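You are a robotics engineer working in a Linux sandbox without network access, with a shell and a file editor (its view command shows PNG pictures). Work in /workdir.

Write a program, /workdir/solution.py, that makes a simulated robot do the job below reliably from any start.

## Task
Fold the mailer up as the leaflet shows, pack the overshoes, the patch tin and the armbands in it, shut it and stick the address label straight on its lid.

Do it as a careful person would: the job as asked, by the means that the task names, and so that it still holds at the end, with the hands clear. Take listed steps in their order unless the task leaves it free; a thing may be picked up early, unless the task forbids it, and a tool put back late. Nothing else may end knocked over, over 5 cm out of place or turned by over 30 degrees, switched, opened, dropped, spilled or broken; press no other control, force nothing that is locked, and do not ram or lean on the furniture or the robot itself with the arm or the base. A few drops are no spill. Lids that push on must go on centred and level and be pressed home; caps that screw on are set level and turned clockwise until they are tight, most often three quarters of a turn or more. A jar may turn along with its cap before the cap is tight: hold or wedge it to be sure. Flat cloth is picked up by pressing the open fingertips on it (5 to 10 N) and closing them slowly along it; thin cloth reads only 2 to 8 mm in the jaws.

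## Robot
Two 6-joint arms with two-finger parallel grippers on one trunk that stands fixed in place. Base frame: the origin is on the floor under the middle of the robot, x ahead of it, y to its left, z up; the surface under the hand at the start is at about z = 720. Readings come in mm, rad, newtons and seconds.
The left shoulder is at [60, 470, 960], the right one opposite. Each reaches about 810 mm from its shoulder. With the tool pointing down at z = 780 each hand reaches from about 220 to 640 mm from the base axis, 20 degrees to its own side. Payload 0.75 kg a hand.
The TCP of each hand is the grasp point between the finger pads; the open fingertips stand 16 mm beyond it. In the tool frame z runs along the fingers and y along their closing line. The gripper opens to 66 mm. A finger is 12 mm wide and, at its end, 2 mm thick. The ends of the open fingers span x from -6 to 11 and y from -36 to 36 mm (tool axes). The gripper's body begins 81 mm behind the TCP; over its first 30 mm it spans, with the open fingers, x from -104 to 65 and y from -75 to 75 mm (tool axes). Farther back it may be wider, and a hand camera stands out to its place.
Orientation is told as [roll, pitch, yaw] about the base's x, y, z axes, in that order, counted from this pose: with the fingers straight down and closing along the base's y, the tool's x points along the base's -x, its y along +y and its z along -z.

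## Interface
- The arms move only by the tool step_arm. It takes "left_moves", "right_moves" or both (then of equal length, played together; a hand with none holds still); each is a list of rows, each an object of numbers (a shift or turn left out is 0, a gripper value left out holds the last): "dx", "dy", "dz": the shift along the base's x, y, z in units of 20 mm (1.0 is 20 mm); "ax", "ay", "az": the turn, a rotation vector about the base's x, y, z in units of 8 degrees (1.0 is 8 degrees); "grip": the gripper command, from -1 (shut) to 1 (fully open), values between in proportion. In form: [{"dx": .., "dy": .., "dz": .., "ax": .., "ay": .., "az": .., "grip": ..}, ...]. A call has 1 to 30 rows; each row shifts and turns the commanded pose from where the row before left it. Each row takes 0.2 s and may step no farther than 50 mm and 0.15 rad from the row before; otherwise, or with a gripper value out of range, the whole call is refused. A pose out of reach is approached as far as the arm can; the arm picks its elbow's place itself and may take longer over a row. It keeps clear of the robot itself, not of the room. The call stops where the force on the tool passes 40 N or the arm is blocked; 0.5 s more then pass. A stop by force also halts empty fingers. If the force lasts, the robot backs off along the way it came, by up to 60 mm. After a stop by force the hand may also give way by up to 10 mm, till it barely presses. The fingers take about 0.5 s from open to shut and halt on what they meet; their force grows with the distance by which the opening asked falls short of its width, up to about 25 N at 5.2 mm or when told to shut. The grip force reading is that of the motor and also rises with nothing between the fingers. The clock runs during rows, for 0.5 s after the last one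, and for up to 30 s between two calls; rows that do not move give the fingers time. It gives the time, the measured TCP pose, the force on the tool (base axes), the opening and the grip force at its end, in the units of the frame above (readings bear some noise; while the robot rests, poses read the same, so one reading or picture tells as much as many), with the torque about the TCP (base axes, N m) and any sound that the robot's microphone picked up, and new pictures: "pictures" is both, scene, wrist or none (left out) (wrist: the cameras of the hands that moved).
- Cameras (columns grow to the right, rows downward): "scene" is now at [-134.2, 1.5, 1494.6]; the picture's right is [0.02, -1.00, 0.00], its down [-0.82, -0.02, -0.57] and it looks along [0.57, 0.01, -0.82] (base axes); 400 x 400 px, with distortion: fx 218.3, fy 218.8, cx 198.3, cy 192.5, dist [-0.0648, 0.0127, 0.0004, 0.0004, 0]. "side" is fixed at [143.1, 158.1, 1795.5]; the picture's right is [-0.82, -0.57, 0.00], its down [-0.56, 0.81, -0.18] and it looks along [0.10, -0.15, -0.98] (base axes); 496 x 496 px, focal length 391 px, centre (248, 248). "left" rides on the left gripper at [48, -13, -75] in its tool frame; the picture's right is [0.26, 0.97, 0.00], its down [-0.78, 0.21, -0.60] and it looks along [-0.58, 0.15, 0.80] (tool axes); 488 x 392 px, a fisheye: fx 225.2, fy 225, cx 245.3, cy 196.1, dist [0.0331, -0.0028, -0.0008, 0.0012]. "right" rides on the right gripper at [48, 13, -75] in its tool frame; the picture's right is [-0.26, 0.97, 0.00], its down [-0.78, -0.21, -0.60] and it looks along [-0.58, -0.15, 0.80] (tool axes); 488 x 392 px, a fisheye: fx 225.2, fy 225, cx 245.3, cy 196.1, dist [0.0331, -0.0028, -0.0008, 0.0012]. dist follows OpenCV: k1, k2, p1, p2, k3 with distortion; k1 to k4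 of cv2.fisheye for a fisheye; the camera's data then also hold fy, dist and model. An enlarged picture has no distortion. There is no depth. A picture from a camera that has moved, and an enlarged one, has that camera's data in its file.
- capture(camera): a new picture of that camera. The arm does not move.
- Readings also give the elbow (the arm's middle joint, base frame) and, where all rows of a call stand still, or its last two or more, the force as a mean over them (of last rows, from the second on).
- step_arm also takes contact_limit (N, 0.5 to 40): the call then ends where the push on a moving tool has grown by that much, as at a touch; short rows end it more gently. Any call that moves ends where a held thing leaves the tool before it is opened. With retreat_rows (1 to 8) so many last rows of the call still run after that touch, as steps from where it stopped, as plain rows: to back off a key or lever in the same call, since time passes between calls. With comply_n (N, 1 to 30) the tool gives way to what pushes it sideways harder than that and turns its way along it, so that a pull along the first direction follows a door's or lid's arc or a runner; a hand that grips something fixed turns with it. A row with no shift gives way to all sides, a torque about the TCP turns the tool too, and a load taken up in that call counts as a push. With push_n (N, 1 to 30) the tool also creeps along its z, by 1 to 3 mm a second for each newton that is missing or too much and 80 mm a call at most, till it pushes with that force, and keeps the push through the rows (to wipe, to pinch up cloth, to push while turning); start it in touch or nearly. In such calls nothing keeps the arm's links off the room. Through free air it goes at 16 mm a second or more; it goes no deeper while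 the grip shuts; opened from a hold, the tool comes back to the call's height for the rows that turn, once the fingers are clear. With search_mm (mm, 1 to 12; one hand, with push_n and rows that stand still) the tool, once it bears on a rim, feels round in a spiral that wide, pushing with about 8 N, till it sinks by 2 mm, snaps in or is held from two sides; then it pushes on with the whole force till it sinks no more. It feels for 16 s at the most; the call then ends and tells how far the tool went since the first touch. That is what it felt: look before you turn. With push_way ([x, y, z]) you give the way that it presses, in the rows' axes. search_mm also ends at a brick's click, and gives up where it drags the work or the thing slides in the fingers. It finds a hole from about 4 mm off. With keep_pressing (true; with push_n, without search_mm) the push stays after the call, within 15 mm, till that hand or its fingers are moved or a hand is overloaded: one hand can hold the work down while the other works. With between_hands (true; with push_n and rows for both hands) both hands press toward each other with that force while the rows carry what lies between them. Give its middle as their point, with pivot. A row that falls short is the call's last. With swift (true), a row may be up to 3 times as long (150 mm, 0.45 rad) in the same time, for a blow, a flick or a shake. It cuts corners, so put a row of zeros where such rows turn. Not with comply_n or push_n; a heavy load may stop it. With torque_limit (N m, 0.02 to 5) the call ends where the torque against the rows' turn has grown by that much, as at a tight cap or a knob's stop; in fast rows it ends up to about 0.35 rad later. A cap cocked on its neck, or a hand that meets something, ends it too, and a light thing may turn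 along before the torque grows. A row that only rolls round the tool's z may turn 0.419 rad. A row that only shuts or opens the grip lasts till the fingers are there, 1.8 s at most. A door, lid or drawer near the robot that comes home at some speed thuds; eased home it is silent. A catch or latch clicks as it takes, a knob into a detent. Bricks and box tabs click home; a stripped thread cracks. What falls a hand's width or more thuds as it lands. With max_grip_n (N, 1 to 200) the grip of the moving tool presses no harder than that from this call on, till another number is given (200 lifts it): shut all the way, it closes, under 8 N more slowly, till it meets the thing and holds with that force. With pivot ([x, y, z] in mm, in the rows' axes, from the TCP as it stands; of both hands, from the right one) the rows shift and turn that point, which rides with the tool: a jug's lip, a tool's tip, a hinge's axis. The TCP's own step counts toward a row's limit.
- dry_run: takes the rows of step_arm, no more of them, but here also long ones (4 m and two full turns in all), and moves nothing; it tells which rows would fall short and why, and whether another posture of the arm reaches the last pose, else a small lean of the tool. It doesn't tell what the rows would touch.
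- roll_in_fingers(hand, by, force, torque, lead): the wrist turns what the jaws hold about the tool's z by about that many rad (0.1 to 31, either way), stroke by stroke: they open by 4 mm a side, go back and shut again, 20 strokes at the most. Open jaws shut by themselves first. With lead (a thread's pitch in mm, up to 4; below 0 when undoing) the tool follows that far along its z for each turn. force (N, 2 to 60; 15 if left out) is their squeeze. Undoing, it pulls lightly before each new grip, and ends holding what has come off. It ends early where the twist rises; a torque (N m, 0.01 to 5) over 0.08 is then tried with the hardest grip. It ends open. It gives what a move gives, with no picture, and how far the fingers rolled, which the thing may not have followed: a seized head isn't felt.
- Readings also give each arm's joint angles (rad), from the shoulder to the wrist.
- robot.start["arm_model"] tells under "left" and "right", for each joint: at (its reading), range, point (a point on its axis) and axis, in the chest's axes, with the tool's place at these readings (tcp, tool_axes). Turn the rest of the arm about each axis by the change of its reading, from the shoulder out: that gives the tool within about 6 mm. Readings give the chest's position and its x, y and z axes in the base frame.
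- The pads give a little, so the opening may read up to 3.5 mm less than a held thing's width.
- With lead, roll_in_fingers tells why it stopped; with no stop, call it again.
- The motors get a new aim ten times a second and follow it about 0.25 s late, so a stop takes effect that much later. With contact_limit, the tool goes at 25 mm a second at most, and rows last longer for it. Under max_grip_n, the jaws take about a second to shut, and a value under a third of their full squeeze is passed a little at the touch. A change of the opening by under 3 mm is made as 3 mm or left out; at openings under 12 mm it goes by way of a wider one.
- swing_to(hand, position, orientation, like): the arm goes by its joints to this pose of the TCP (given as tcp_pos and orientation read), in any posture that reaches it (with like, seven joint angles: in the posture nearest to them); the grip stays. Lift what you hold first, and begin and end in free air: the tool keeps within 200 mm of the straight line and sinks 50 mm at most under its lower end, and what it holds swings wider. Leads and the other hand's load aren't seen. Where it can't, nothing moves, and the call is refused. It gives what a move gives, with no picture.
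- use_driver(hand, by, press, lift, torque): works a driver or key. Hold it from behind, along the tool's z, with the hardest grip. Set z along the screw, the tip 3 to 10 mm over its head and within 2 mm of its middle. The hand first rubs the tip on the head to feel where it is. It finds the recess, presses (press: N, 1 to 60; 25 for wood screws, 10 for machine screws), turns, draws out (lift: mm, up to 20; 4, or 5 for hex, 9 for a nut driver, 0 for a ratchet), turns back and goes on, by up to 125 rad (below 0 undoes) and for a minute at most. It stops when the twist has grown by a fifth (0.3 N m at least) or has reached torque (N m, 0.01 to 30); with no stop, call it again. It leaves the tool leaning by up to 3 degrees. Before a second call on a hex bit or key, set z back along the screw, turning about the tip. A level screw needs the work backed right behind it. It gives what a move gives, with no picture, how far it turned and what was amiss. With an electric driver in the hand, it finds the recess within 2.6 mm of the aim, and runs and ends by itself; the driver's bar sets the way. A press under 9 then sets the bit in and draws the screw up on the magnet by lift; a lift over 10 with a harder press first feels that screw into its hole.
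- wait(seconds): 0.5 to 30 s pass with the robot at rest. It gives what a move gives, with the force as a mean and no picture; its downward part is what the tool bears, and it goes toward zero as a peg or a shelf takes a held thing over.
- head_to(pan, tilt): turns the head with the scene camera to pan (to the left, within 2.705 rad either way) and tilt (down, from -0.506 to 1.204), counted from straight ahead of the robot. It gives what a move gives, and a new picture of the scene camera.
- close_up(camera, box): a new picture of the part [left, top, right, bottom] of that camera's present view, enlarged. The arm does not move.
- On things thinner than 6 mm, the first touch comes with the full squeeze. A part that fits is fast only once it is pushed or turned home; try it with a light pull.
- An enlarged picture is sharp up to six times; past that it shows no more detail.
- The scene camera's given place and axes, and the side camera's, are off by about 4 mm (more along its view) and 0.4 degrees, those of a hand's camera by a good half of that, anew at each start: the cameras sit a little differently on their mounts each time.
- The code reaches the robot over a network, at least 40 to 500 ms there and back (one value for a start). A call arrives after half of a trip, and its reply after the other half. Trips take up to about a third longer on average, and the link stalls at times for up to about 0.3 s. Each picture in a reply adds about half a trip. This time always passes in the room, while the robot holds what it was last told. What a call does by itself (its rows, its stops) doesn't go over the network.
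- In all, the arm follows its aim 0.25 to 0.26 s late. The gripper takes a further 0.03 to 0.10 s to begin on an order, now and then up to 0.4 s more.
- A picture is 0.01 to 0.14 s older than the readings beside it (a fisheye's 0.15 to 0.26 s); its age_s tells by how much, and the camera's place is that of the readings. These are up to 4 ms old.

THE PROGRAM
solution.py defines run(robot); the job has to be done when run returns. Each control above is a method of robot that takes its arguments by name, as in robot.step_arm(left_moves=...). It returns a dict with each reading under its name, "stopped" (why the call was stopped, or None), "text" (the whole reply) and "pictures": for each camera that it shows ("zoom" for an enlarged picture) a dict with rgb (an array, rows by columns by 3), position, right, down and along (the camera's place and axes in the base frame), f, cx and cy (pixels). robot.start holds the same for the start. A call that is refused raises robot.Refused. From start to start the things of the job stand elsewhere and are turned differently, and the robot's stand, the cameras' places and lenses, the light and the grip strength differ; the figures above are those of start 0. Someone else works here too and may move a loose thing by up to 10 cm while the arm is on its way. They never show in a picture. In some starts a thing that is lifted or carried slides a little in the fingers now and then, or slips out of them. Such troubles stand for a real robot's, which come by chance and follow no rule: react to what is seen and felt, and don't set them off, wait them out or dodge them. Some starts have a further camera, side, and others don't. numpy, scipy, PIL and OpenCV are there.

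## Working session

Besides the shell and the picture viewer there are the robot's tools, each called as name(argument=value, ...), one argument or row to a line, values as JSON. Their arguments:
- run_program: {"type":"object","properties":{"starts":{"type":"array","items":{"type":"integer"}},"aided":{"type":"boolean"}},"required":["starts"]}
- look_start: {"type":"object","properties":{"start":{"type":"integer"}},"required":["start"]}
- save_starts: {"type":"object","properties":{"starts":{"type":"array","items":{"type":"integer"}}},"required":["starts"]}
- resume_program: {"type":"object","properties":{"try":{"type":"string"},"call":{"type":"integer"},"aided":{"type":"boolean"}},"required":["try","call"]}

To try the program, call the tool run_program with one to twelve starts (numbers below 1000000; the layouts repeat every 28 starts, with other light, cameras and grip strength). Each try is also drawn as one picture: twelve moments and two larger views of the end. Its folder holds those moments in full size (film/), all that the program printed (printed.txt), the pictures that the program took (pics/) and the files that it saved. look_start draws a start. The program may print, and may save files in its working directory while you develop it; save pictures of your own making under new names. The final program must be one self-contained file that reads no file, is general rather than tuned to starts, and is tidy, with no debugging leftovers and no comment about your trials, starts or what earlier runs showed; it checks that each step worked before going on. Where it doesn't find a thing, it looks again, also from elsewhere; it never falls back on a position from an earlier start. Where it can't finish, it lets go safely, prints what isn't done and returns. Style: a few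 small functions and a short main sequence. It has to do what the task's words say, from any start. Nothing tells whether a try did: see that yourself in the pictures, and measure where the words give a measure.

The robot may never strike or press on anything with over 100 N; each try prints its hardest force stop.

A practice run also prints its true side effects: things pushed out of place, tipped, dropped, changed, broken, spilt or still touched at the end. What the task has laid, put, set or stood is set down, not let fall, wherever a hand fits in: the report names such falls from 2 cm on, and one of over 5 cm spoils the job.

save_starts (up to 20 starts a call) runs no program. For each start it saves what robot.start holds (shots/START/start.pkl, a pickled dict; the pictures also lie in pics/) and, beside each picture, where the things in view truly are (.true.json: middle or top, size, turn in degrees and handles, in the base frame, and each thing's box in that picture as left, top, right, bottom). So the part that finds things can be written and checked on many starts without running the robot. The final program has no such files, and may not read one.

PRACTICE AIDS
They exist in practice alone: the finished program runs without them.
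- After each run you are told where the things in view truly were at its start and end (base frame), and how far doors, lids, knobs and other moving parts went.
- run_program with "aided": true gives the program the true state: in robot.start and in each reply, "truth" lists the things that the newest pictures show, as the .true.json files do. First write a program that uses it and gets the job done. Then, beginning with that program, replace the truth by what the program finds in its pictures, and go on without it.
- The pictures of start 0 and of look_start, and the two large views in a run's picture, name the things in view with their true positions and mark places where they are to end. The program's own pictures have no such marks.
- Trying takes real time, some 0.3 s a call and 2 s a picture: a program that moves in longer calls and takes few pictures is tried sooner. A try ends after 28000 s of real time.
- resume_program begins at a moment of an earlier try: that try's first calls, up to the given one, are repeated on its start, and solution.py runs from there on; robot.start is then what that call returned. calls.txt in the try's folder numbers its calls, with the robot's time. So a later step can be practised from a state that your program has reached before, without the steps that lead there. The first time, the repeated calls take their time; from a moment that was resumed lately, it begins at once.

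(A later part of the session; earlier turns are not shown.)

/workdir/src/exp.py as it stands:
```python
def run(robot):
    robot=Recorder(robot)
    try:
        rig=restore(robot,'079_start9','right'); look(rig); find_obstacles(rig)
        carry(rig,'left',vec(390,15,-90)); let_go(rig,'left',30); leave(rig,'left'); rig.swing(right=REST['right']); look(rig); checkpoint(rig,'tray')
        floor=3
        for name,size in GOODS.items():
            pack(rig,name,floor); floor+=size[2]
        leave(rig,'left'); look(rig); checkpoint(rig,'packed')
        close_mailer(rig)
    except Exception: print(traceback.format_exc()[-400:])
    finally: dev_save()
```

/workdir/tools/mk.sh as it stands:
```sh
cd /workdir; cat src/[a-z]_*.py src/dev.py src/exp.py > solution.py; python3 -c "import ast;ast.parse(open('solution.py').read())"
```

```bash
cd /workdir && cat src/dev.py src/c_vis.py
```

```text
# ---------------------------------------------------------------- development harness
import pickle, time, traceback, os, copy
np.set_printoptions(precision=1, suppress=True, linewidth=200)
LOG = []; NOTE = []
def note(*a):
    NOTE.append(f"[{BASE + len(LOG)}] " + " ".join(str(x) for x in a))
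BASE = 0
class Recorder:
    def __init__(s, robot):
        s._r = robot; s.start = robot.start; s.Refused = robot.Refused
    def __getattr__(s, name):
        def f(**kw):
            t = time.time(); r = getattr(s._r, name)(**kw)
            LOG.append((name, kw, r, time.time() - t))
            extra = [l for l in r['text'].split('\n') if not l.startswith(('left_', 'right_', 'time', 'chest', 'head', 'left joints', 'right joints', 'taken', 'truth')) and 'of its own' not in l]
            if extra: note('  TEXT', [e[:75] for e in extra])
            return r
        return f
def dev_save():
    pickle.dump([(n, k, {a: b for a, b in r.items() if a != 'pictures'}, t) for n, k, r, t in LOG], open('log.pkl', 'wb')); pickle.dump(LOOKS, open('looks.pkl', 'wb')); open('notes.txt', 'w').write('\n'.join(NOTE) + '\n')
def checkpoint(rig, name):
    r = rig.robot; rig.robot = None
    pickle.dump((BASE + len(LOG), rig.__dict__ | {'arms': {h: a.__dict__ for h, a in rig.arms.items()}}), open(f'cp_{name}.pkl', 'wb')); rig.robot = r
    note('CHECKPOINT', name); print('cp', name, BASE + len(LOG))
def restore(robot, run, name):
    global BASE
    BASE, d = pickle.load(open(f'/workdir/runs/{run}/cp_{name}.pkl', 'rb'))
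    rig = Rig.__new__(Rig); rig.clicks = 0; rig.__dict__.update(d); rig.robot = robot
    for h, a in d['arms'].items():
        arm = Arm.__new__(Arm); arm.bent = np.zeros(6); arm.sure = False; arm.__dict__.update(a); rig.arms[h] = arm
    return rig
def dbg(rig, point, half=130, cam='side', tag=''):
    """debug picture; also notes the truth"""
    if cam == 'side':
        pic = rig.side; u, v = project(pic, point); w = max(42, pic['f'] * half / ((point - pic['position']) @ pic['along']))
        u, v = np.clip([u, v], w, 496 - w)
        r = rig.call('close_up', camera='side', box=[int(u - w), int(v - w), int(u + w), int(v + w)])
    else:
        scene_zoom(rig, point, half); r = LOG[-1][2]
    note(tag, truth_line(r))
    return r
def truth_line(r):
    T = r.get('truth') or []
    sh = lambda n: ''.join(w[0].upper() if w in ('left', 'right') else w[:2] for w in n.split()[1:])
    return ' '.join([f"{sh(t['name'])}={t['now']:.0f}" for t in T if 'now' in t and abs(t['now']) > 0.6] + [f"{t['name']}@{t['centre']},{t['yaw']},{t.get('tilt')}" for t in T if t['name'] == 'mailer'])
def true_state(rig, tag=None, half=150, given=None):
    """box pose (calibrated frame) and hinge angles from the truth of a side zoom"""
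    r = {'truth': given} if given else dbg(rig, vec(*rig.blank[:2], 760), half, tag=tag or '')
    if given: note(tag, truth_line(r))
    T = {t['name']: t for t in r['truth']}
    piv = {'mailer': (0, 0), 'mailer front wall': (0, -54), 'mailer back wall': (0, 54), 'mailer left outer wall': (-93.3, 0), 'mailer right outer wall': (93.3, 0)}
    have = [n for n in piv if n in T]
    if 'mailer' in T:
        m = T['mailer']
        f = lambda x: np.r_[np.concatenate([(rot_z(np.radians(x[2]))[:2, :2] @ piv[n] + x[:2] - np.array(T[n].get('pivot', T[n]['centre'])[:2])) for n in have]), x[2] - m['yaw']]
        x = least_squares(f, np.r_[m['centre'][:2], m['yaw']]).x
        if not hasattr(rig, 'true_off'): rig.true_off = rig.blank - x; note('true_off', rig.true_off)
        rig.blank = x + rig.true_off
    rig.true_things = getattr(rig, 'true_things', {}) | {t[0]: t for t in true_things(r['truth'])}
    rig.true = getattr(rig, 'true', {}) | {TRUE_NAMES[n[7:]]: t['now'] for n, t in T.items() if 'now' in t}
    return rig.true
TRUE_NAMES = {'front wall': 'front', 'back wall': 'back', 'lid': 'lid', 'tuck flap': 'flap'}
for _h in SIDE:
    for _a, _b in (('front ear',) * 2, ('back ear',) * 2, ('lid wing', 'wing'), ('outer wall', 'outer'), ('wall top', 'top'), ('inner wall', 'inner')):
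        TRUE_NAMES[f'{_h} {_a}'] = f'{_h} {_b}'
PARTS = {'rail': ((-26, -75, -127), (19, 75, -95)), 'd405': ((-112, -23, -152), (-58, 23, -100)), 'mount': ((-58, -15, -166), (-24, 15, -116)),
         'fish': ((33, -24, -104), (61, 24, -80)), 'stalk': ((16, -21, -126), (56, 21, -101)), 'motor': ((-32, -37, -186), (24, 37, -127)), 'wrist': ((-38, -36, -250), (30, 36, -186))}
def _surf(lo, hi, d=12):
    g = np.stack(np.meshgrid(*[np.linspace(a, b, max(2, int((b - a) / d) + 1)) for a, b in zip(lo, hi)], indexing='ij'), -1).reshape(-1, 3)
    return g[((g == lo) | (g == hi)).any(1)]
PART_PTS = {k: _surf(*v) for k, v in PARTS.items()}
def finger_pts(gap, s):
    out = []
    for d in list(np.arange(0, 71, 3.5)) + [82, 95]:
        e = min(d, 68)
        for x in np.linspace(-4.85 - .36 * e, 4.85 + .2 * e, 4):
            for y in (min(.1 * d, 7), 2.5 + .42 * e): out.append((x, s * (gap / 2 + y), -d))
    return np.array(out)
def box_dist(P, lo, hi):
    q = np.abs(P - (np.array(lo) + hi) / 2) - (np.array(hi) - lo) / 2
    return np.linalg.norm(np.maximum(q, 0), axis=-1) + np.minimum(q.max(-1), 0)
def poly_dist(P, poly):
    A = np.array(poly, float); B = np.roll(A, -1, 0); d = B - A
    w = P[:, None, :2] - A; t = np.clip((w * d).sum(-1) / (d * d).sum(-1), 0, 1)
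    e = np.linalg.norm(w - t[..., None] * d, axis=-1).min(1)
    cross = ((A[:, 1] > P[:, None, 1]) != (B[:, 1] > P[:, None, 1])) & (P[:, None, 0] < A[:, 0] + w[..., 1] * d[:, 0] / (d[:, 1] + 1e-9))
    return np.hypot(np.where(cross.sum(1) % 2, 0, e), np.maximum(np.abs(P[:, 2]) - 1.5, 0))
def clearances(poses, gaps, qs=None, panels=None, things=(), fingers=False, only=None, far=30):
    """poses: hand -> fingertip pose. Returns sorted list of (distance, what)"""
    out = []; W = {}
    for h, (p, R) in poses.items():
        W[h] = {k: v @ R.T + p for k, v in PART_PTS.items()}
        W[h]['finger'] = np.vstack([finger_pts(gaps[h], s) for s in (1, -1)]) @ R.T + p
        if qs and qs.get(h) is not None:
            pts = chain(h, qs[h])[2]; d = unit(pts[3] - pts[2]); a = unit(np.cross(d, [0, 0, 1])); b = np.cross(d, a)
            W[h]['fore'] = np.array([pts[2] + t * (pts[3] - pts[2]) + 36 * (i * a + j * b) for t in np.linspace(0, 1, 16) for i, j in ((1, 0), (-1, 0), (0, 1), (0, -1), (.8, .8), (-.8, .8), (.8, -.8), (-.8, -.8))])
    pc = {n: (p + R @ vec(*np.mean(PANELS[n][3], 0), 0), np.linalg.norm(np.array(PANELS[n][3]) - np.mean(PANELS[n][3], 0), axis=1).max()) for n, (p, R) in (panels or {}).items()}
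    for h in (only or poses):
        for k, P in W[h].items():
            m = P.mean(0); rad = np.linalg.norm(P - m, axis=1).max() + far
            if k != 'finger': out.append((P[:, 2].min() - TABLE, f'{h} {k}-table'))
            if m[0] - rad < 182 and m[2] - rad < 835: out.append((box_dist(P, (-400, -700, 773), (182, 700, 835)).min(), f'{h} {k}-deck'))
            if m[0] + rad > 575: out.append((np.maximum(np.maximum((575 - P[:, 0]) * .875 + (P[:, 2] - 720) * .485, P[:, 2] - 995), np.abs(P[:, 1] - 40) - 290).min(), f'{h} {k}-leaflet'))
            for n, c, size, yaw in things:
                if P[:, 2].min() < c[2] + size[2] / 2 + far and np.linalg.norm(m - c) < rad + np.linalg.norm(size) / 2:
                    out.append((box_dist((P - c) @ rot_z(np.radians(yaw)), -np.array(size) / 2, np.array(size) / 2).min(), f'{h} {k}-{n}'))
            if panels and (fingers or k != 'finger'):
                for n, (p, R) in panels.items():
                    if np.linalg.norm(m - pc[n][0]) < rad + pc[n][1]:
                        L = (P - p) @ R; L = L[np.abs(L[:, 2]) < far + 2]
                        if len(L): out.append((poly_dist(L, PANELS[n][3]).min(), f'{h} {k}-{n}'))
            for o, (p, R) in poses.items():
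                if o != h and np.linalg.norm(m - p + 125 * R[:, 2]) < rad + 135:
                    L = (P - p) @ R
                    for k2, (lo, hi) in PARTS.items(): out.append((box_dist(L, lo, hi).min(), f'{h} {k}-{o} {k2}'))
    if len(poses) == 2 and np.linalg.norm(poses['left'][0] - poses['right'][0]) < 200:
        out.append((np.linalg.norm(W['left']['finger'][::3, None] - W['right']['finger'][None, ::3], axis=-1).min(), 'finger-finger'))
    return sorted(out)
def true_things(T):
    out = []
    for t in T:
        if t['name'] in ('overshoes', 'patch tin', 'armbands', 'small order board', 'label feeder'): out.append((t['name'], np.array(t['centre']), t['size'], t['yaw']))
    return out
FINGERS = True
def caller():
    import sys
    f = sys._getframe(2); st = []; sw = f.f_code.co_name == 'swing'
    while f:
        if f.f_code.co_name not in ('_checked', 'move', 'swing', 'run', '<module>', 'settle', 'one', 'f') and 'sol' in f.f_code.co_filename: st.append(f'{f.f_code.co_name}:{f.f_lineno}')
        f = f.f_back
    return '<'.join(st[:2]) + (' swing' if sw else '')
_play = Rig.play
def _checked(self, full, jaws={}):
    worst = {}; who = caller(); paths = {h: [q for q, _ in P] for h, P in full.items()}
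    n = len(next(iter(paths.values())))
    for k in sorted(set(list(range(0, n, 2)) + [n - 1])):
        qs = {h: paths[h][k] if h in paths else a.q for h, a in self.arms.items()}
        for d, w in clearances({h: a.pose(qs[h]) for h, a in self.arms.items()}, {h: a.opening + (jaws.get(h, a.opening) - a.opening) * k / n for h, a in self.arms.items()}, qs, panels=panel_poses(place_of(*self.blank), self.angles) if hasattr(self,'angles') and self.blank is not None else None, things=list(getattr(self, 'true_things', {}).values()), only=list(paths), far=8, fingers=who.endswith('swing'))[:3]:
            if d < 6 and not ('finger-' in w and w.split('-')[1] in ('overshoes', 'patch tin', 'armbands', 'small order board')): worst[w] = min(worst.get(w, 99), round(d))
    for h, P in paths.items():
        m = min(abs(q[4]) for q in P)
        if m < 0.15: worst[h + ' q5'] = round(float(m), 2)
    if worst: note('  CLEAR', who, {k.replace('right','R').replace('left','L'): v for k, v in worst.items()})
    return _play(self, full, jaws)
if globals().get('CHECK', True): Rig.play = _checked
def where(rig, hand, finger=0):
    a = rig.arms[hand]; p, R = a.pose(); at, B = place_of(*rig.blank)
    return B.T @ (p + R[:, 1] * SIDE[hand] * finger * a.gap / 2 - at) * [SIDE[hand], 1, 1]
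def rep(rig, tag, hand=None, finger=0, half=230):
    if hand: note(tag, where(rig, hand, finger), rig.arms[hand].force, round(rig.arms[hand].gap, 1))
    keep = rig.blank; A = true_state(rig, '     ' if hand else tag, half); rig.blank = keep
    return A
def full_truth(rig):
    at, B = place_of(*rig.blank); T = {}
    for u, v, z in ((-150, -60, 30), (150, -60, 30), (-130, 130, 80), (130, 130, 80)):
        pic = rig.side; x, y = project(pic, at + B @ vec(u, v, z)); x, y = np.clip([x, y], 42, 454)
        T.update({t['name']: t for t in rig.call('close_up', camera='side', box=[int(x - 42), int(y - 42), int(x + 42), int(y + 42)])['truth']})
    return T
LOOKS = []
def look(rig, tag='look'):
    T = {}
    pic = scene_zoom(rig, vec(*rig.blank[:2], 780) + [20, 0, 0], 250)
    T.update({t['name']: t for t in LOG[-1][2]['truth']})
    before = (rig.blank.copy(), dict(getattr(rig, 'angles', {})))
    rig.angles = dict(true_state(rig, tag, 260, list(T.values())))
    LOOKS.append(dict(call=BASE + len(LOG), where=caller(), pics=[pic], before=before, blank=rig.blank.copy(), angles=dict(rig.angles), truth=T,
                      arms={h: (a.pose(), a.gap, a.q) for h, a in rig.arms.items()}))
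def find_obstacles(rig):
    rig.obstacles = {n: (c[0], c[1], yaw, size[0], size[1]) for n, c, size, yaw in rig.true_things.values() if n in ('small order board', 'label feeder')}
    x, y, yaw = rig.obstacles['label feeder'][:3]; c = vec(x, y, 795) - 43 * rot_z(np.radians(yaw))[:, 1]
    rig.obstacles['leaflet'] = (690, 40, 0, 200, 560)
    rig.obstacles['label'] = (c[0], c[1], yaw, 60, 80); rig.true_things['label'] = ('label', c, [60, 80, 2], yaw)

_joints = Arm.joints
def _joints2(self, pose, near=None):
    q = _joints(self, pose, near); e = np.degrees(apart(self.pose(q), pose)[1])
    if e > 6: note('  CLEAR', caller(), {self.hand[0].upper() + ' leant': -round(e)})
    return q
Arm.joints = _joints2

def find_good(rig, name):
    t = {t['name']: t for t in rig.call('close_up', camera='scene', box=[0, 50, 250, 300])['truth']}[name]
    note(name, t['centre'], t['yaw'], t['tilt'])
    return vec(*t['centre'][:2], t['yaw']) + rig.true_off
# ---------------------------------------------------------------- cameras and edges

AXES = ("right", "down", "along")


def project(pic, points):
    """Pixel positions of points."""
    d = np.asarray(points, float) - pic["position"]
    x, y, z = (d @ pic[k] for k in AXES)
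    k = pic.get("dist")
    if pic.get("model") == "fisheye":
        r = np.hypot(x, y) + 1e-9
        t = np.arctan2(r, z)
        s = t * (1 + t**2 * (k[0] + t**2 * (k[1] + t**2 * (k[2] + t**2 * k[3])))) / r
    else:
        z = np.maximum(z, 1e-3)
        r2 = np.minimum((x * x + y * y) / (z * z), 3.0)
        s = (1.0 if k is None else 1 + r2 * (k[0] + r2 * k[1])) / z
    return np.stack([pic["cx"] + pic["f"] * s * x, pic["cy"] + pic.get("fy", pic["f"]) * s * y], -1)


def nudged(pic, by):
    """The same picture with its camera shifted (mm) and turned (degrees)."""
    R = turn(np.radians(by[3:6]))
    return {**pic, "position": pic["position"] + by[:3], **{k: R @ pic[k] for k in AXES}}


def carried(pic, pose):
    """A picture whose camera is given in the frame 'pose', with the camera in the outer frame."""
    return {**pic, "position": pose[0] + pose[1] @ pic["position"], **{k: pose[1] @ pic[k] for k in AXES}}


def inverse(pose):
    return -pose[1].T @ pose[0], pose[1].T


def sample(image, at):
    """Image values at pixel positions; NaN outside."""
    if image.ndim == 3:
        return np.stack([sample(image[..., k], at) for k in range(image.shape[2])], -1)
    return map_coordinates(image, [at[..., 1], at[..., 0]], order=1, cval=np.nan)


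def smooth(pic):
    if "smooth" not in pic:
        pic["smooth"] = cv2.GaussianBlur(pic["rgb"].astype(np.float32), (0, 0), 0.7)
    return pic["smooth"]


def tealness(rgb):
    """About 0.25 on the card, near 0 on grey and black things, about -0.35 on wood."""
    return (rgb[..., 1] - rgb[..., 0]) / (rgb[..., 1] + rgb[..., 0] + 12)


def seek_edges(pic, points, along, outward, reach, score):
    """Search across model edges for the best step in the picture: its place, the direction searched, and success."""
    at = project(pic, points)
    t = project(pic, points + along) - at
    n = unit(np.c_[t[:, 1], -t[:, 0]])
    n *= np.where(((project(pic, points + outward) - at) * n).sum(1) < 0, -1, 1)[:, None]
    s = np.arange(-reach - 3, reach + 3.1, 0.5)
    strip = sample(smooth(pic), at[:, None] + s[:, None] * n[:, None])
    s = s[6:-6]
    step = np.nan_to_num(score(strip[:, :-12], strip[:, 4:-8], strip[:, 8:-4], strip[:, 12:]))
    step *= 1 - 0.4 * np.abs(s) / reach
    best = step.max(1)
    weight = np.maximum(step - 0.6 * best[:, None], 0) * (np.abs(s - s[step.argmax(1), None]) < 2)
    return at + ((weight @ s) / (weight.sum(1) + 1e-9))[:, None] * n, n, best > 1


def card_to_wood(deep, inner, outer, far):
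    return (tealness(inner) - tealness(outer)) / 0.1 * (tealness(deep) > 0.08) * (tealness(far) < -0.12)


def dark_to_light(deep, inner, outer, far):
    return np.linalg.norm(outer - inner, axis=-1) / 10 * (deep.max(-1) < 100) * (outer.max(-1) > inner.max(-1))


def fit_edges(views, guess, spread, reaches, score):
    """Fit parameters to edges. views(x) lists (picture, points, along, outward); spread is the guess's uncertainty.

    Gives the parameters, the square root of their information, and the count of edge points that agree."""
    x = guess = np.array(guess, float)
    for reach in reaches:
        found = [seek_edges(*view, reach, score) for view in views(x)]

        def misfit(x):
            off = [((project(view[0], view[1][ok]) - at[ok]) * n[ok]).sum(1) for view, (at, n, ok) in zip(views(x), found)]
            return np.concatenate(off)

        for _ in range(3):
            off = misfit(x)
            slope = np.stack([(misfit(x + 0.01 * e) - off) / 0.01 for e in np.eye(len(x))], 1)
            weight = 1 / np.sqrt(1 + (off / max(0.5, reach / 5)) ** 2)
            A = np.vstack([slope * weight[:, None], np.diag(1 / np.asarray(spread, float))])
            x = x - np.linalg.lstsq(A, np.r_[off * weight, (x - guess) / spread], rcond=None)[0]
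    return x, np.linalg.qr(slope * weight[:, None], mode="r"), int((np.abs(misfit(x)) < 1).sum())


def top_view(pic, xs, ys, z):
    """The picture as seen from above on a level plane, indexed [x, y]."""
    x, y = np.meshgrid(xs, ys, indexing="ij")
    return sample(smooth(pic), project(pic, np.stack([x, y, np.full_like(x, z)], -1)))


def scene_zoom(rig, point, half):
    """An enlarged picture of the head's camera around a point, with its calibrated pose."""
    whole = rig.scene
    u, v = project(whole, point)
    size = whole["rgb"].shape[0]
    w = np.clip(whole["f"] * half / ((point - whole["position"]) @ whole["along"]), size / 12, size / 2)
    u, v = np.clip([u, v], w, size - w)
    box = [int(round(k)) for k in (u - w, v - w, u + w, v + w)]
    return nudged(rig.call("close_up", camera="scene", box=box)["pictures"]["zoom"], rig.scene_error)


def hand_picture(rig, hand):
    """A picture of a hand's camera, with the camera given from the fingertips in tool axes."""
    reply = rig.call("wait", seconds=0.5)
    pic = rig.call("capture", camera=hand)["pictures"][hand]
    R = Rotation.from_euler("xyz", reply[hand + "_orientation"]).as_matrix() @ DOWN
    return carried(pic, inverse((reply[hand + "_tcp_pos"] + R @ TIP, R)))


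def hand_look(rig, hand):
    """A picture of a hand's camera, with its calibrated pose."""
    arm = rig.arms[hand]
    pic = nudged(hand_picture(rig, hand), arm.mount)
    return carried(pic, arm.pose())


# ---------------------------------------------------------------- the flat blank, and calibration on it

SHEET = 722.0   # height at which the flat card's edges show
HALF_CUT = [(0, -106), (5.2, -107.1), (9.1, -111.1), (11.2, -116.7), (90, -116.7), (92, -114.5), (114.7, -113),
            (139.3, -98.6), (139.3, -61.1), (135.5, -57), (156.7, -55.4), (156.8, -51.2), (223.4, -48), (223.5, -39),
            (226.4, -36.5), (226.4, -20), (223.5, -17), (223.5, 17), (226.4, 20), (226.4, 36.5), (223.5, 39),
            (223.4, 48), (156.8, 51.2), (156.7, 55.4), (135.5, 57), (139.3, 61.1), (139.3, 98.8), (114.8, 113),
            (91.7, 114.7), (90.5, 120.6), (99.4, 124.3), (108, 130), (118.2, 139.8), (127.6, 151.5), (135.6, 164),
            (135.5, 195.5), (82.8, 214.7), (82.6, 221.6), (77.2, 222), (77.1, 256.7), (75.6, 263.9), (71.7, 270.1),
            (64, 276), (55.8, 277.8)]
CUT = np.array(HALF_CUT + [(-u, v) for u, v in HALF_CUT[:0:-1]], float)
SLOTS = [np.array([(84.1, 17.1), (84.1, 39.5), (88.8, 39.5), (88.8, 17.1)]) * [a, b] for a in (1, -1) for b in (1, -1)]


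def place_of(x, y, yaw, z=TABLE):
    """Frame of the mailer: u to its right, v toward the lid, w up from the table; yaw in degrees."""
    return vec(x, y, z), rot_z(np.radians(yaw))


def rim(polygon, step=4.0, hole=False):
    """Points along a flat polygon's sides, with the sides' directions and outward normals."""
    after = np.roll(polygon, -1, 0)
    sense = np.sign((polygon[:, 0] * after[:, 1] - after[:, 0] * polygon[:, 1]).sum()) * (-1 if hole else 1)
    rows = []
    for a, b in zip(polygon, after):
        n, t = int(np.linalg.norm(b - a) / step), unit(b - a)
        rows += [[(*(a + (k + 0.5) / n * (b - a)), 0), (*t, 0), (t[1] * sense, -t[0] * sense, 0)] for k in range(n)]
    return np.array(rows).transpose(1, 0, 2)


def put(edges, pose):
    return edges[0] @ pose[1].T + pose[0], edges[1] @ pose[1].T, edges[2] @ pose[1].T


BLANK_EDGES = np.concatenate([rim(CUT)] + [rim(slot, hole=True) for slot in SLOTS], 1)


def finger_edges(gap):
    """The three straight outlines of each finger that its camera sees, from the fingertips."""
    lines = [((4.87, 2.5, 0), (8.2, 16.8, -40), (1, 1, 0)), ((4.87, 0, 0), (-9.7, 0, 0), (0, -1, 1)),
             ((-4.84, 0, 0), (-17.9, 4.9, -50), (-1, -1, 0))]
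    rows = [np.array([vec(*a) + t * vec(*d) + [0, gap / 2, 0], unit(vec(*d)), unit(vec(*n))]) * [1, s, 1]
            for s in (1, -1) for a, d, n in lines for t in np.linspace(0.15, 0.9, 7)]
    return np.array(rows).transpose(1, 0, 2)


def search_blank(pic):
    """Rough place of the flat blank in a picture, and how well it fits."""
    xs, ys = np.arange(-100.0, 900, 5), np.arange(-700.0, 700, 5)
    teal = np.nan_to_num(tealness(top_view(pic, xs, ys, SHEET)))
    votes = ((teal > 0.08) * 1.0 - (teal < -0.12)).astype(np.float32)
    best = (-np.inf,)
    for yaw in range(-180, 180, 3):
        shape = np.zeros((129, 129), np.uint8)
        corners = CUT @ rot_z(np.radians(yaw))[:2, :2].T / 5 + 64
        cv2.fillPoly(shape, [np.round(corners[:, ::-1] * 16).astype(np.int32)], 1, shift=4)
        pattern = 2.0 * shape - cv2.dilate(shape, np.ones((7, 7), np.uint8))
        match = cv2.matchTemplate(votes, pattern.astype(np.float32), cv2.TM_CCORR) / np.abs(pattern).sum()
        i, j = np.unravel_index(match.argmax(), match.shape)
        best = max(best, (match[i, j], xs[i + 64], ys[j + 64], yaw))
    return vec(*best[1:]), best[0]


def fit_blank(pics, guess, reaches=(10, 5, 3)):
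    def views(x):
        return [(pic, *put(BLANK_EDGES, place_of(*x, SHEET))) for pic in pics]
    x, _, count = fit_edges(views, guess, [20, 20, 8], reaches, card_to_wood)
    return x, count


def camera_on_blank(pics, blank, spread, reaches):
    """Pose of a camera in the blank's frame, from its pictures of the blank, and that pose's weight."""
    pics = [carried(pic, inverse(place_of(*blank, SHEET))) for pic in pics]
    x, weight, count = fit_edges(lambda x: [(nudged(pic, x), *BLANK_EDGES) for pic in pics], np.zeros(6), spread,
                                 reaches, card_to_wood)
    return (nudged(pics[0], x), weight) if count > 70 else None


def camera_misfit(pic, blank, seen):
    pic = carried(pic, inverse(place_of(*blank, SHEET)))
    axes, seen_axes = (np.stack([p[k] for k in AXES], 1) for p in (pic, seen[0]))
    off = np.r_[pic["position"] - seen[0]["position"], np.degrees(turn_of(axes @ seen_axes.T))]
    noise = np.diag([0.3, 0.3, 0.3, 0.1, 0.1, 0.1]) ** 2 + np.linalg.inv(seen[1].T @ seen[1] + 1e-6 * np.eye(6))
    return np.linalg.solve(np.linalg.cholesky(noise), off)


def solve_errors(rig, blank, scene_pics, shots):
    """One fit of the blank's place and of the errors of both arms and all cameras. shots: (hand, q, gap, picture)."""
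    scene = camera_on_blank(scene_pics, blank, [8, 8, 8, 0.8, 0.8, 0.8], (6, 3, 3))
    seen, mounts = [], {}
    for hand, arm in rig.arms.items():
        own = [(q, gap, pic) for h, q, gap, pic in shots if h == hand]
        mounts[hand] = fit_edges(lambda x: [(nudged(pic, x), *finger_edges(gap)) for _, gap, pic in own], np.zeros(6),
                                 [4, 4, 4, 0.3, 0.3, 0.3], (14, 6, 3), dark_to_light)[:2]
        for q, _, pic in own:
            fit = camera_on_blank([carried(nudged(pic, mounts[hand][0]), arm.pose(q))], blank, [15, 15, 15, 5, 5, 5],
                                  (40, 25, 12, 6, 3, 3))
            if fit:
                seen.append((hand, q, pic, fit))
    if scene is None or any(sum(s[0] == hand for s in seen) < 4 for hand in SIDE):
        return None
    spread = np.r_[[30, 30, 10], [4, 4, 4, 0.4, 0.4, 0.4], ([1.5, 1, 1, 4, 3, 3] + [4] * 3 + [0.5] * 3 + [3] * 3 + [0.3] * 3) * 2]
    start = np.r_[blank, np.zeros(42)]

    def misfit(x):
        out = [(x - start) / spread, camera_misfit(nudged(scene_pics[0], x[3:9]), x[:3], scene)]
        for k, (hand, arm) in enumerate(rig.arms.items()):
            arm.set_errors(x[9 + 18 * k:27 + 18 * k])
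            out.append(mounts[hand][1] @ (arm.mount - mounts[hand][0]) / 2)
        for hand, q, pic, fit in seen:
            arm = rig.arms[hand]
            out.append(camera_misfit(carried(nudged(pic, arm.mount), arm.pose(q)), x[:3], fit))
        return np.concatenate(out)

    x = least_squares(misfit, start, x_scale=spread, max_nfev=8).x
    x = least_squares(misfit, x, x_scale=spread, loss="soft_l1", f_scale=2, max_nfev=8).x
    left_over = np.sqrt(np.mean(misfit(x)[len(x):] ** 2))
    rig.scene_error = x[3:9]
    note("calibration", len(seen), round(left_over, 2), x[:9], "\n", x[9:27], "\n", x[27:])
    return x[:3] if left_over < 3 else None


REST = {"left": (vec(270, 470, 960), tool()), "right": (vec(270, -470, 960), tool())}
# fingertips from the blank's middle (x, y to the hand's own side, z), and the tool's azimuth, lean and yaw
SURVEY = [((70, 170, 170), (0, 0, 0)), ((40, 130, 130), (110, 35, 60)), ((30, 90, 110), (70, 22, 110)),
          ((60, 150, 120), (120, 45, 140)), ((110, 130, 150), (10, 30, 40)), ((90, 100, 120), (60, 20, -30)),
          ((40, 170, 200), (60, 0, 70))]


def calibrate(rig):
    """Find the blank and take the arms' and cameras' errors from pictures of it."""
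    rig.swing(**REST)
    rig.scene = rig.call("head_to", pan=0.0, tilt=1.0)["pictures"]["scene"]
    rig.scene_error = np.zeros(6)
    blank, match = search_blank(scene_zoom(rig, vec(380, 0, TABLE), 480))
    note("search", blank, match)
    at, R = place_of(*blank)
    blank, _ = fit_blank([scene_zoom(rig, at + R @ vec(0, 80, 0), 290)], blank)
    tiles = [scene_zoom(rig, at + R @ vec(u, v, 0), 150) for u, v in ((-120, 10), (120, 10), (0, 190))]
    shots = []
    for hand, s in SIDE.items():
        for (x, y, z), (toward, lean, yaw) in SURVEY:
            goal = vec(320 + x, 0.5 * blank[1] - s * y, TABLE + z), tool(s * toward, lean, s * yaw)
            if rig.arms[hand].solve(*goal) is not None:
                rig.swing(**{hand: goal})
                pic = hand_picture(rig, hand)
                shots.append((hand, rig.arms[hand].q, rig.arms[hand].gap, pic))
        rig.swing(**{hand: REST[hand]})
    blank = solve_errors(rig, blank, tiles, shots)
    for arm in rig.arms.values():
        arm.goal = arm.pose()
    return blank
```

```bash
cd /workdir; sh tools/mk.sh; echo ok
```

```text
ok
```

resume_program(
  try="079_start9",
  call=441,
  aided=true,
)

```text
start 9: the program ran to its end; ended at 1023 s after 159 calls; force stops 0; side effects: none; picture: runs/081_start9/film.png
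truly, at the start (base frame, mm): mailer middle [333.0, 29.0, 721.0], turned -91.0 degrees; overshoes middle [394.0, 490.0, 737.0], turned 93.0 degrees; mailer inside top [337.0, 29.0, 723.0], turned -91.0 degrees; patch tin middle [415.0, 392.0, 737.0], turned 9.0 degrees; armbands middle [418.0, 314.0, 737.0], turned 14.0 degrees; address label middle [368.0, -263.0, 795.0], turned -118.0 degrees; mailer front wall middle [247.0, 30.0, 721.0], turned to 0.0 degrees (shut 90.0, open 0.0); mailer right front ear middle [247.0, -83.0, 721.0], turned to -0.0 degrees (shut 90.0, open 0.0); small order board middle [408.0, 406.0, 724.0], turned 9.0 degrees; mailer right outer wall middle [331.0, -96.0, 721.0], turned to -0.0 degrees (shut 90.0, open 0.0); mailer back wall middle [418.0, 29.0, 721.0], turned to -0.0 degrees (shut 90.0, open 0.0); mailer left front ear middle [250.0, 144.0, 721.0], turned to -0.0 degrees (shut 90.0, open 0.0); mailer left outer wall middle [334.0, 154.0, 721.0], turned to -0.0 degrees (shut 90.0, open 0.0); mailer right wall top middle [331.0, -130.0, 721.0], turned to 0.0 degrees (shut 90.0, open 0.0); mailer right back ear middle [416.0, -85.0, 721.0], turned to 0.0 degrees (shut 90.0, open 0.0); mailer left wall top middle [334.0, 189.0, 721.0], turned to 0.0 degrees (shut 90.0, open 0.0)
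truly, at the end (base frame, mm): mailer middle [385.0, -10.0, 721.0], turned -89.0 degrees; overshoes middle [394.0, -10.0, 731.0], turned 1.0 degrees; mailer inside top [389.0, -10.0, 723.0], turned -89.0 degrees; patch tin middle [401.0, -14.0, 748.0], turned -61.0 degrees; armbands middle [343.0, -14.0, 753.0], turned -165.0 degrees; address label middle [368.0, -263.0, 795.0], turned -118.0 degrees; label feeder middle [406.0, -284.0, 757.0], turned -118.0 degrees; mailer right wall top middle [386.0, -100.0, 785.0], turned to 87.1 degrees (shut 90.0, open 0.0); mailer right outer wall middle [386.0, -103.0, 753.0], turned to 89.6 degrees (shut 90.0, open 0.0); mailer right lid wing middle [386.0, -92.0, 761.0], turned to 89.0 degrees (shut 90.0, open 0.0); mailer right inner wall middle [386.0, -96.0, 754.0], turned to 92.2 degrees (shut 90.0, open 0.0); mailer left wall top middle [383.0, 81.0, 785.0], turned to 82.7 degrees (shut 90.0, open 0.0); small order board middle [408.0, 406.0, 724.0], turned 9.0 degrees; mailer left outer wall middle [383.0, 84.0, 753.0], turned to 89.6 degrees (shut 90.0, open 0.0); mailer left lid wing middle [384.0, 73.0, 761.0], turned to 89.0 degrees (shut 90.0, open 0.0); mailer left front ear middle [353.0, 80.0, 752.0], turned to 89.5 degrees (shut 90.0, open 0.0)
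truly, parts that move: mailer front wall turns from 90 (shut) to 0 (open) degrees: 0 at the start, 0 to 91.2 on the way, 89.2 at the end; mailer right front ear turns from 90 (shut) to 0 (open) degrees: -0 at the start, -0 to 89.9 on the way, 89.8 at the end; mailer right outer wall turns from 90 (shut) to 0 (open) degrees: -0 at the start, -0 to 90.4 on the way, 89.6 at the end; mailer back wall turns from 90 (shut) to 0 (open) degrees: -0 at the start, -0 to 91.2 on the way, 91.2 at the end; mailer left front ear turns from 90 (shut) to 0 (open) degrees: -0 at the start, -0 to 89.5 on the way, 89.5 at the end; mailer left outer wall turns from 90 (shut) to 0 (open) degrees: -0 at the start, -0 to 89.8 on the way, 89.6 at the end; mailer right wall top turns from 90 (shut) to 0 (open) degrees: 0 at the start, 0 to 88.1 on the way, 87.1 at the end; mailer right back ear turns from 90 (shut) to 0 (open) degrees: 0 at the start, 0 to 0 on the way, 0 at the end
cp tray 453
cp packed 513
cp wings 571
cp shut 600
```

```bash
cd /workdir && sh tools/last.sh 'leant'
```

```text
runs/081_start9
[442] look Lfrea=90 Linwa=98 Louwa=90 Lwato=82 Rfrea=90 Rinwa=95 Rouwa=90 Rwato=84 bawa=89 frwa=90 @391,46,722,-102
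[453] look Lliwi=2 bawa~ Rfrea~ Rinwa~ Rouwa~ Rwato~ @400,9,721,-91
[453] CHECKPOINT tray
[454] overshoes [394.0, 490.0, 737.0] 93.0 0
[460] grasp 93.45329902007329 [1.1 -1.3 -0.3] 47.0 [-0.1 -2.2 -0.6 -0.2 0.1 0.4]
[463] look bawa=90
[468] laid [1. 0.3 6.6] [-6.5 11.7 6.4] 47.0 | Rinwa=95 Rouwa=90 Rwato=84
[474] patch tin [415.0, 392.0, 737.0] 9.0 0
[479] grasp 69.45329902007329 [1.8 -1.2 -1.6] 46.1 [0. -2.1 -0.6 -0.1 0.2 0.6]
[482] look Rinwa~ Rouwa~ Rwato~
[486] laid [-1.6 -0.6 24.2] [3.9 -5.7 4. ] 46.1 | Rinwa=95 Rouwa=90 Rwato=84
[491] armbands [418.0, 314.0, 737.0] 14.0 0
[498] grasp 14.453299020073288 [2.8 -0.9 -0.5] 34.8 [-0.3 -2.3 -0.6 -0.6 0.4 0.8]
[501] look Rinwa~ Rouwa~ Rwato~
[506] laid [-0.1 -1.2 39.5] [2.6 -2.3 6. ] 34.8 | Rinwa=95 Rouwa=90 Rwato=84
[513] look bawa~ Rinwa~ Rwato~ Rouwa~
[513] CHECKPOINT packed
[518] side taken [79.7 -20.8 60.9] [2.2 14.9 28. ] 8.7 | Rinwa=95 Rouwa=90 Rwato=85 bawa=90 @413,18,721,-87
[520] look Linwa~ Louwa~
[524] flap taken [58.9 57.7 202.3] [-13.1 5.8 5. ] 1.7 | Lliwi=2
[528] flap bent [57.1 28.9 142.4] [-6.7 0.3 6.2] 1.7 | Linwa=98 Lliwi=-15 Rwato=87 li=4 tufl=135 @416,16,721,-89
[535] look Rinwa=93 li=1 tufl=78 Lliwi~ Linwa~
[540] wing [41.2 33.8 117.6] [-4.8 5.2 3.6] 0.0 | Linwa=98 Lliwi=149 Louwa=90 li=-3 @417,15,724,-89 tilt 2
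[545] look li=-1 Lliwi~ Linwa~ Louwa~
[554] side taken [87.5 -23.8 48.5] [8.2 -10.1 6.3] 8.4 | Linwa=98 Lliwi=87 Louwa=90 @407,12,722,-90
[556] look Rwato~ Rouwa~
[561] wing [43.1 34.5 118.2] [-6.7 -6.2 4.7] 0.0 | Rliwi=152 Rwato=87 li=-3 @406,14,721,-89
[566] look li=-1 Rliwi~ Rwato~
[571] look Rliwi=89 Rouwa=90 Rwato=87 frwa~ Rinwa~ bawa~ tufl~
[571] CHECKPOINT wings
[573] CLEAR shut_lid:1279<close_mailer:1309 {'L rail-L wing': 0, 'L rail-lid': 0}
[577] 10 [2.8 37.7 141.4] [-6. -6.6 4.1] 38.3 | bawa=91 frwa=90 li=8 tufl=126 @401,-6,721,-92
[579] 25 [2.7 23.2 128.7] [7.9 8.2 8.4] 36.8 | li=17 tufl=133 @396,-7,721,-91
[581] 40 [4.8 8.7 103.8] [14.5 22.6 5.7] 37.4 | li=41 tufl=140
[583] 52 [4.4 -2.7 90.3] [12. 21.7 2.3] 37.4 | li=60 tufl=138
[585] 61 [4.3 -5.5 84.4] [10.1 19. 4. ] 37.4 | Lliwi=89 li=67
[587] 68 [4.2 -5.5 83.9] [7.3 13.2 9.6] 37.1 | 
[588] CLEAR work:279<shut_lid:1285 {'R rail-flap': 6}
[589] opened [3. -9.8 86.7] [-11.1 -19.7 3.2] 66.1 | li=64 tufl=106 @388,-6,721,-89
[590] CLEAR work:279<shut_lid:1287 {'R rail-flap': 0}
[592] pressed [2.7 -14.8 65.2] [6. 8.5 16.8] 66.1 | li=89 tufl=91
[593] CLEAR lift:783<shut_lid:1290 {'R rail-flap': 4}
[594] free [5.4 -13.6 137.5] [-2.8 -2.5 -8. ] 66.1 | @385,-10,721,-89
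[595] CLEAR leave:712<shut_lid:1292 {'L rail-L wing': 0, 'L rail-lid': 0}
[598] CLEAR leave:713<shut_lid:1293 swing {'R finger-flap': 0}
[600] look Rinwa=92 Linwa~ tufl~ li~ bawa~ frwa~
[600] CHECKPOINT shut
```

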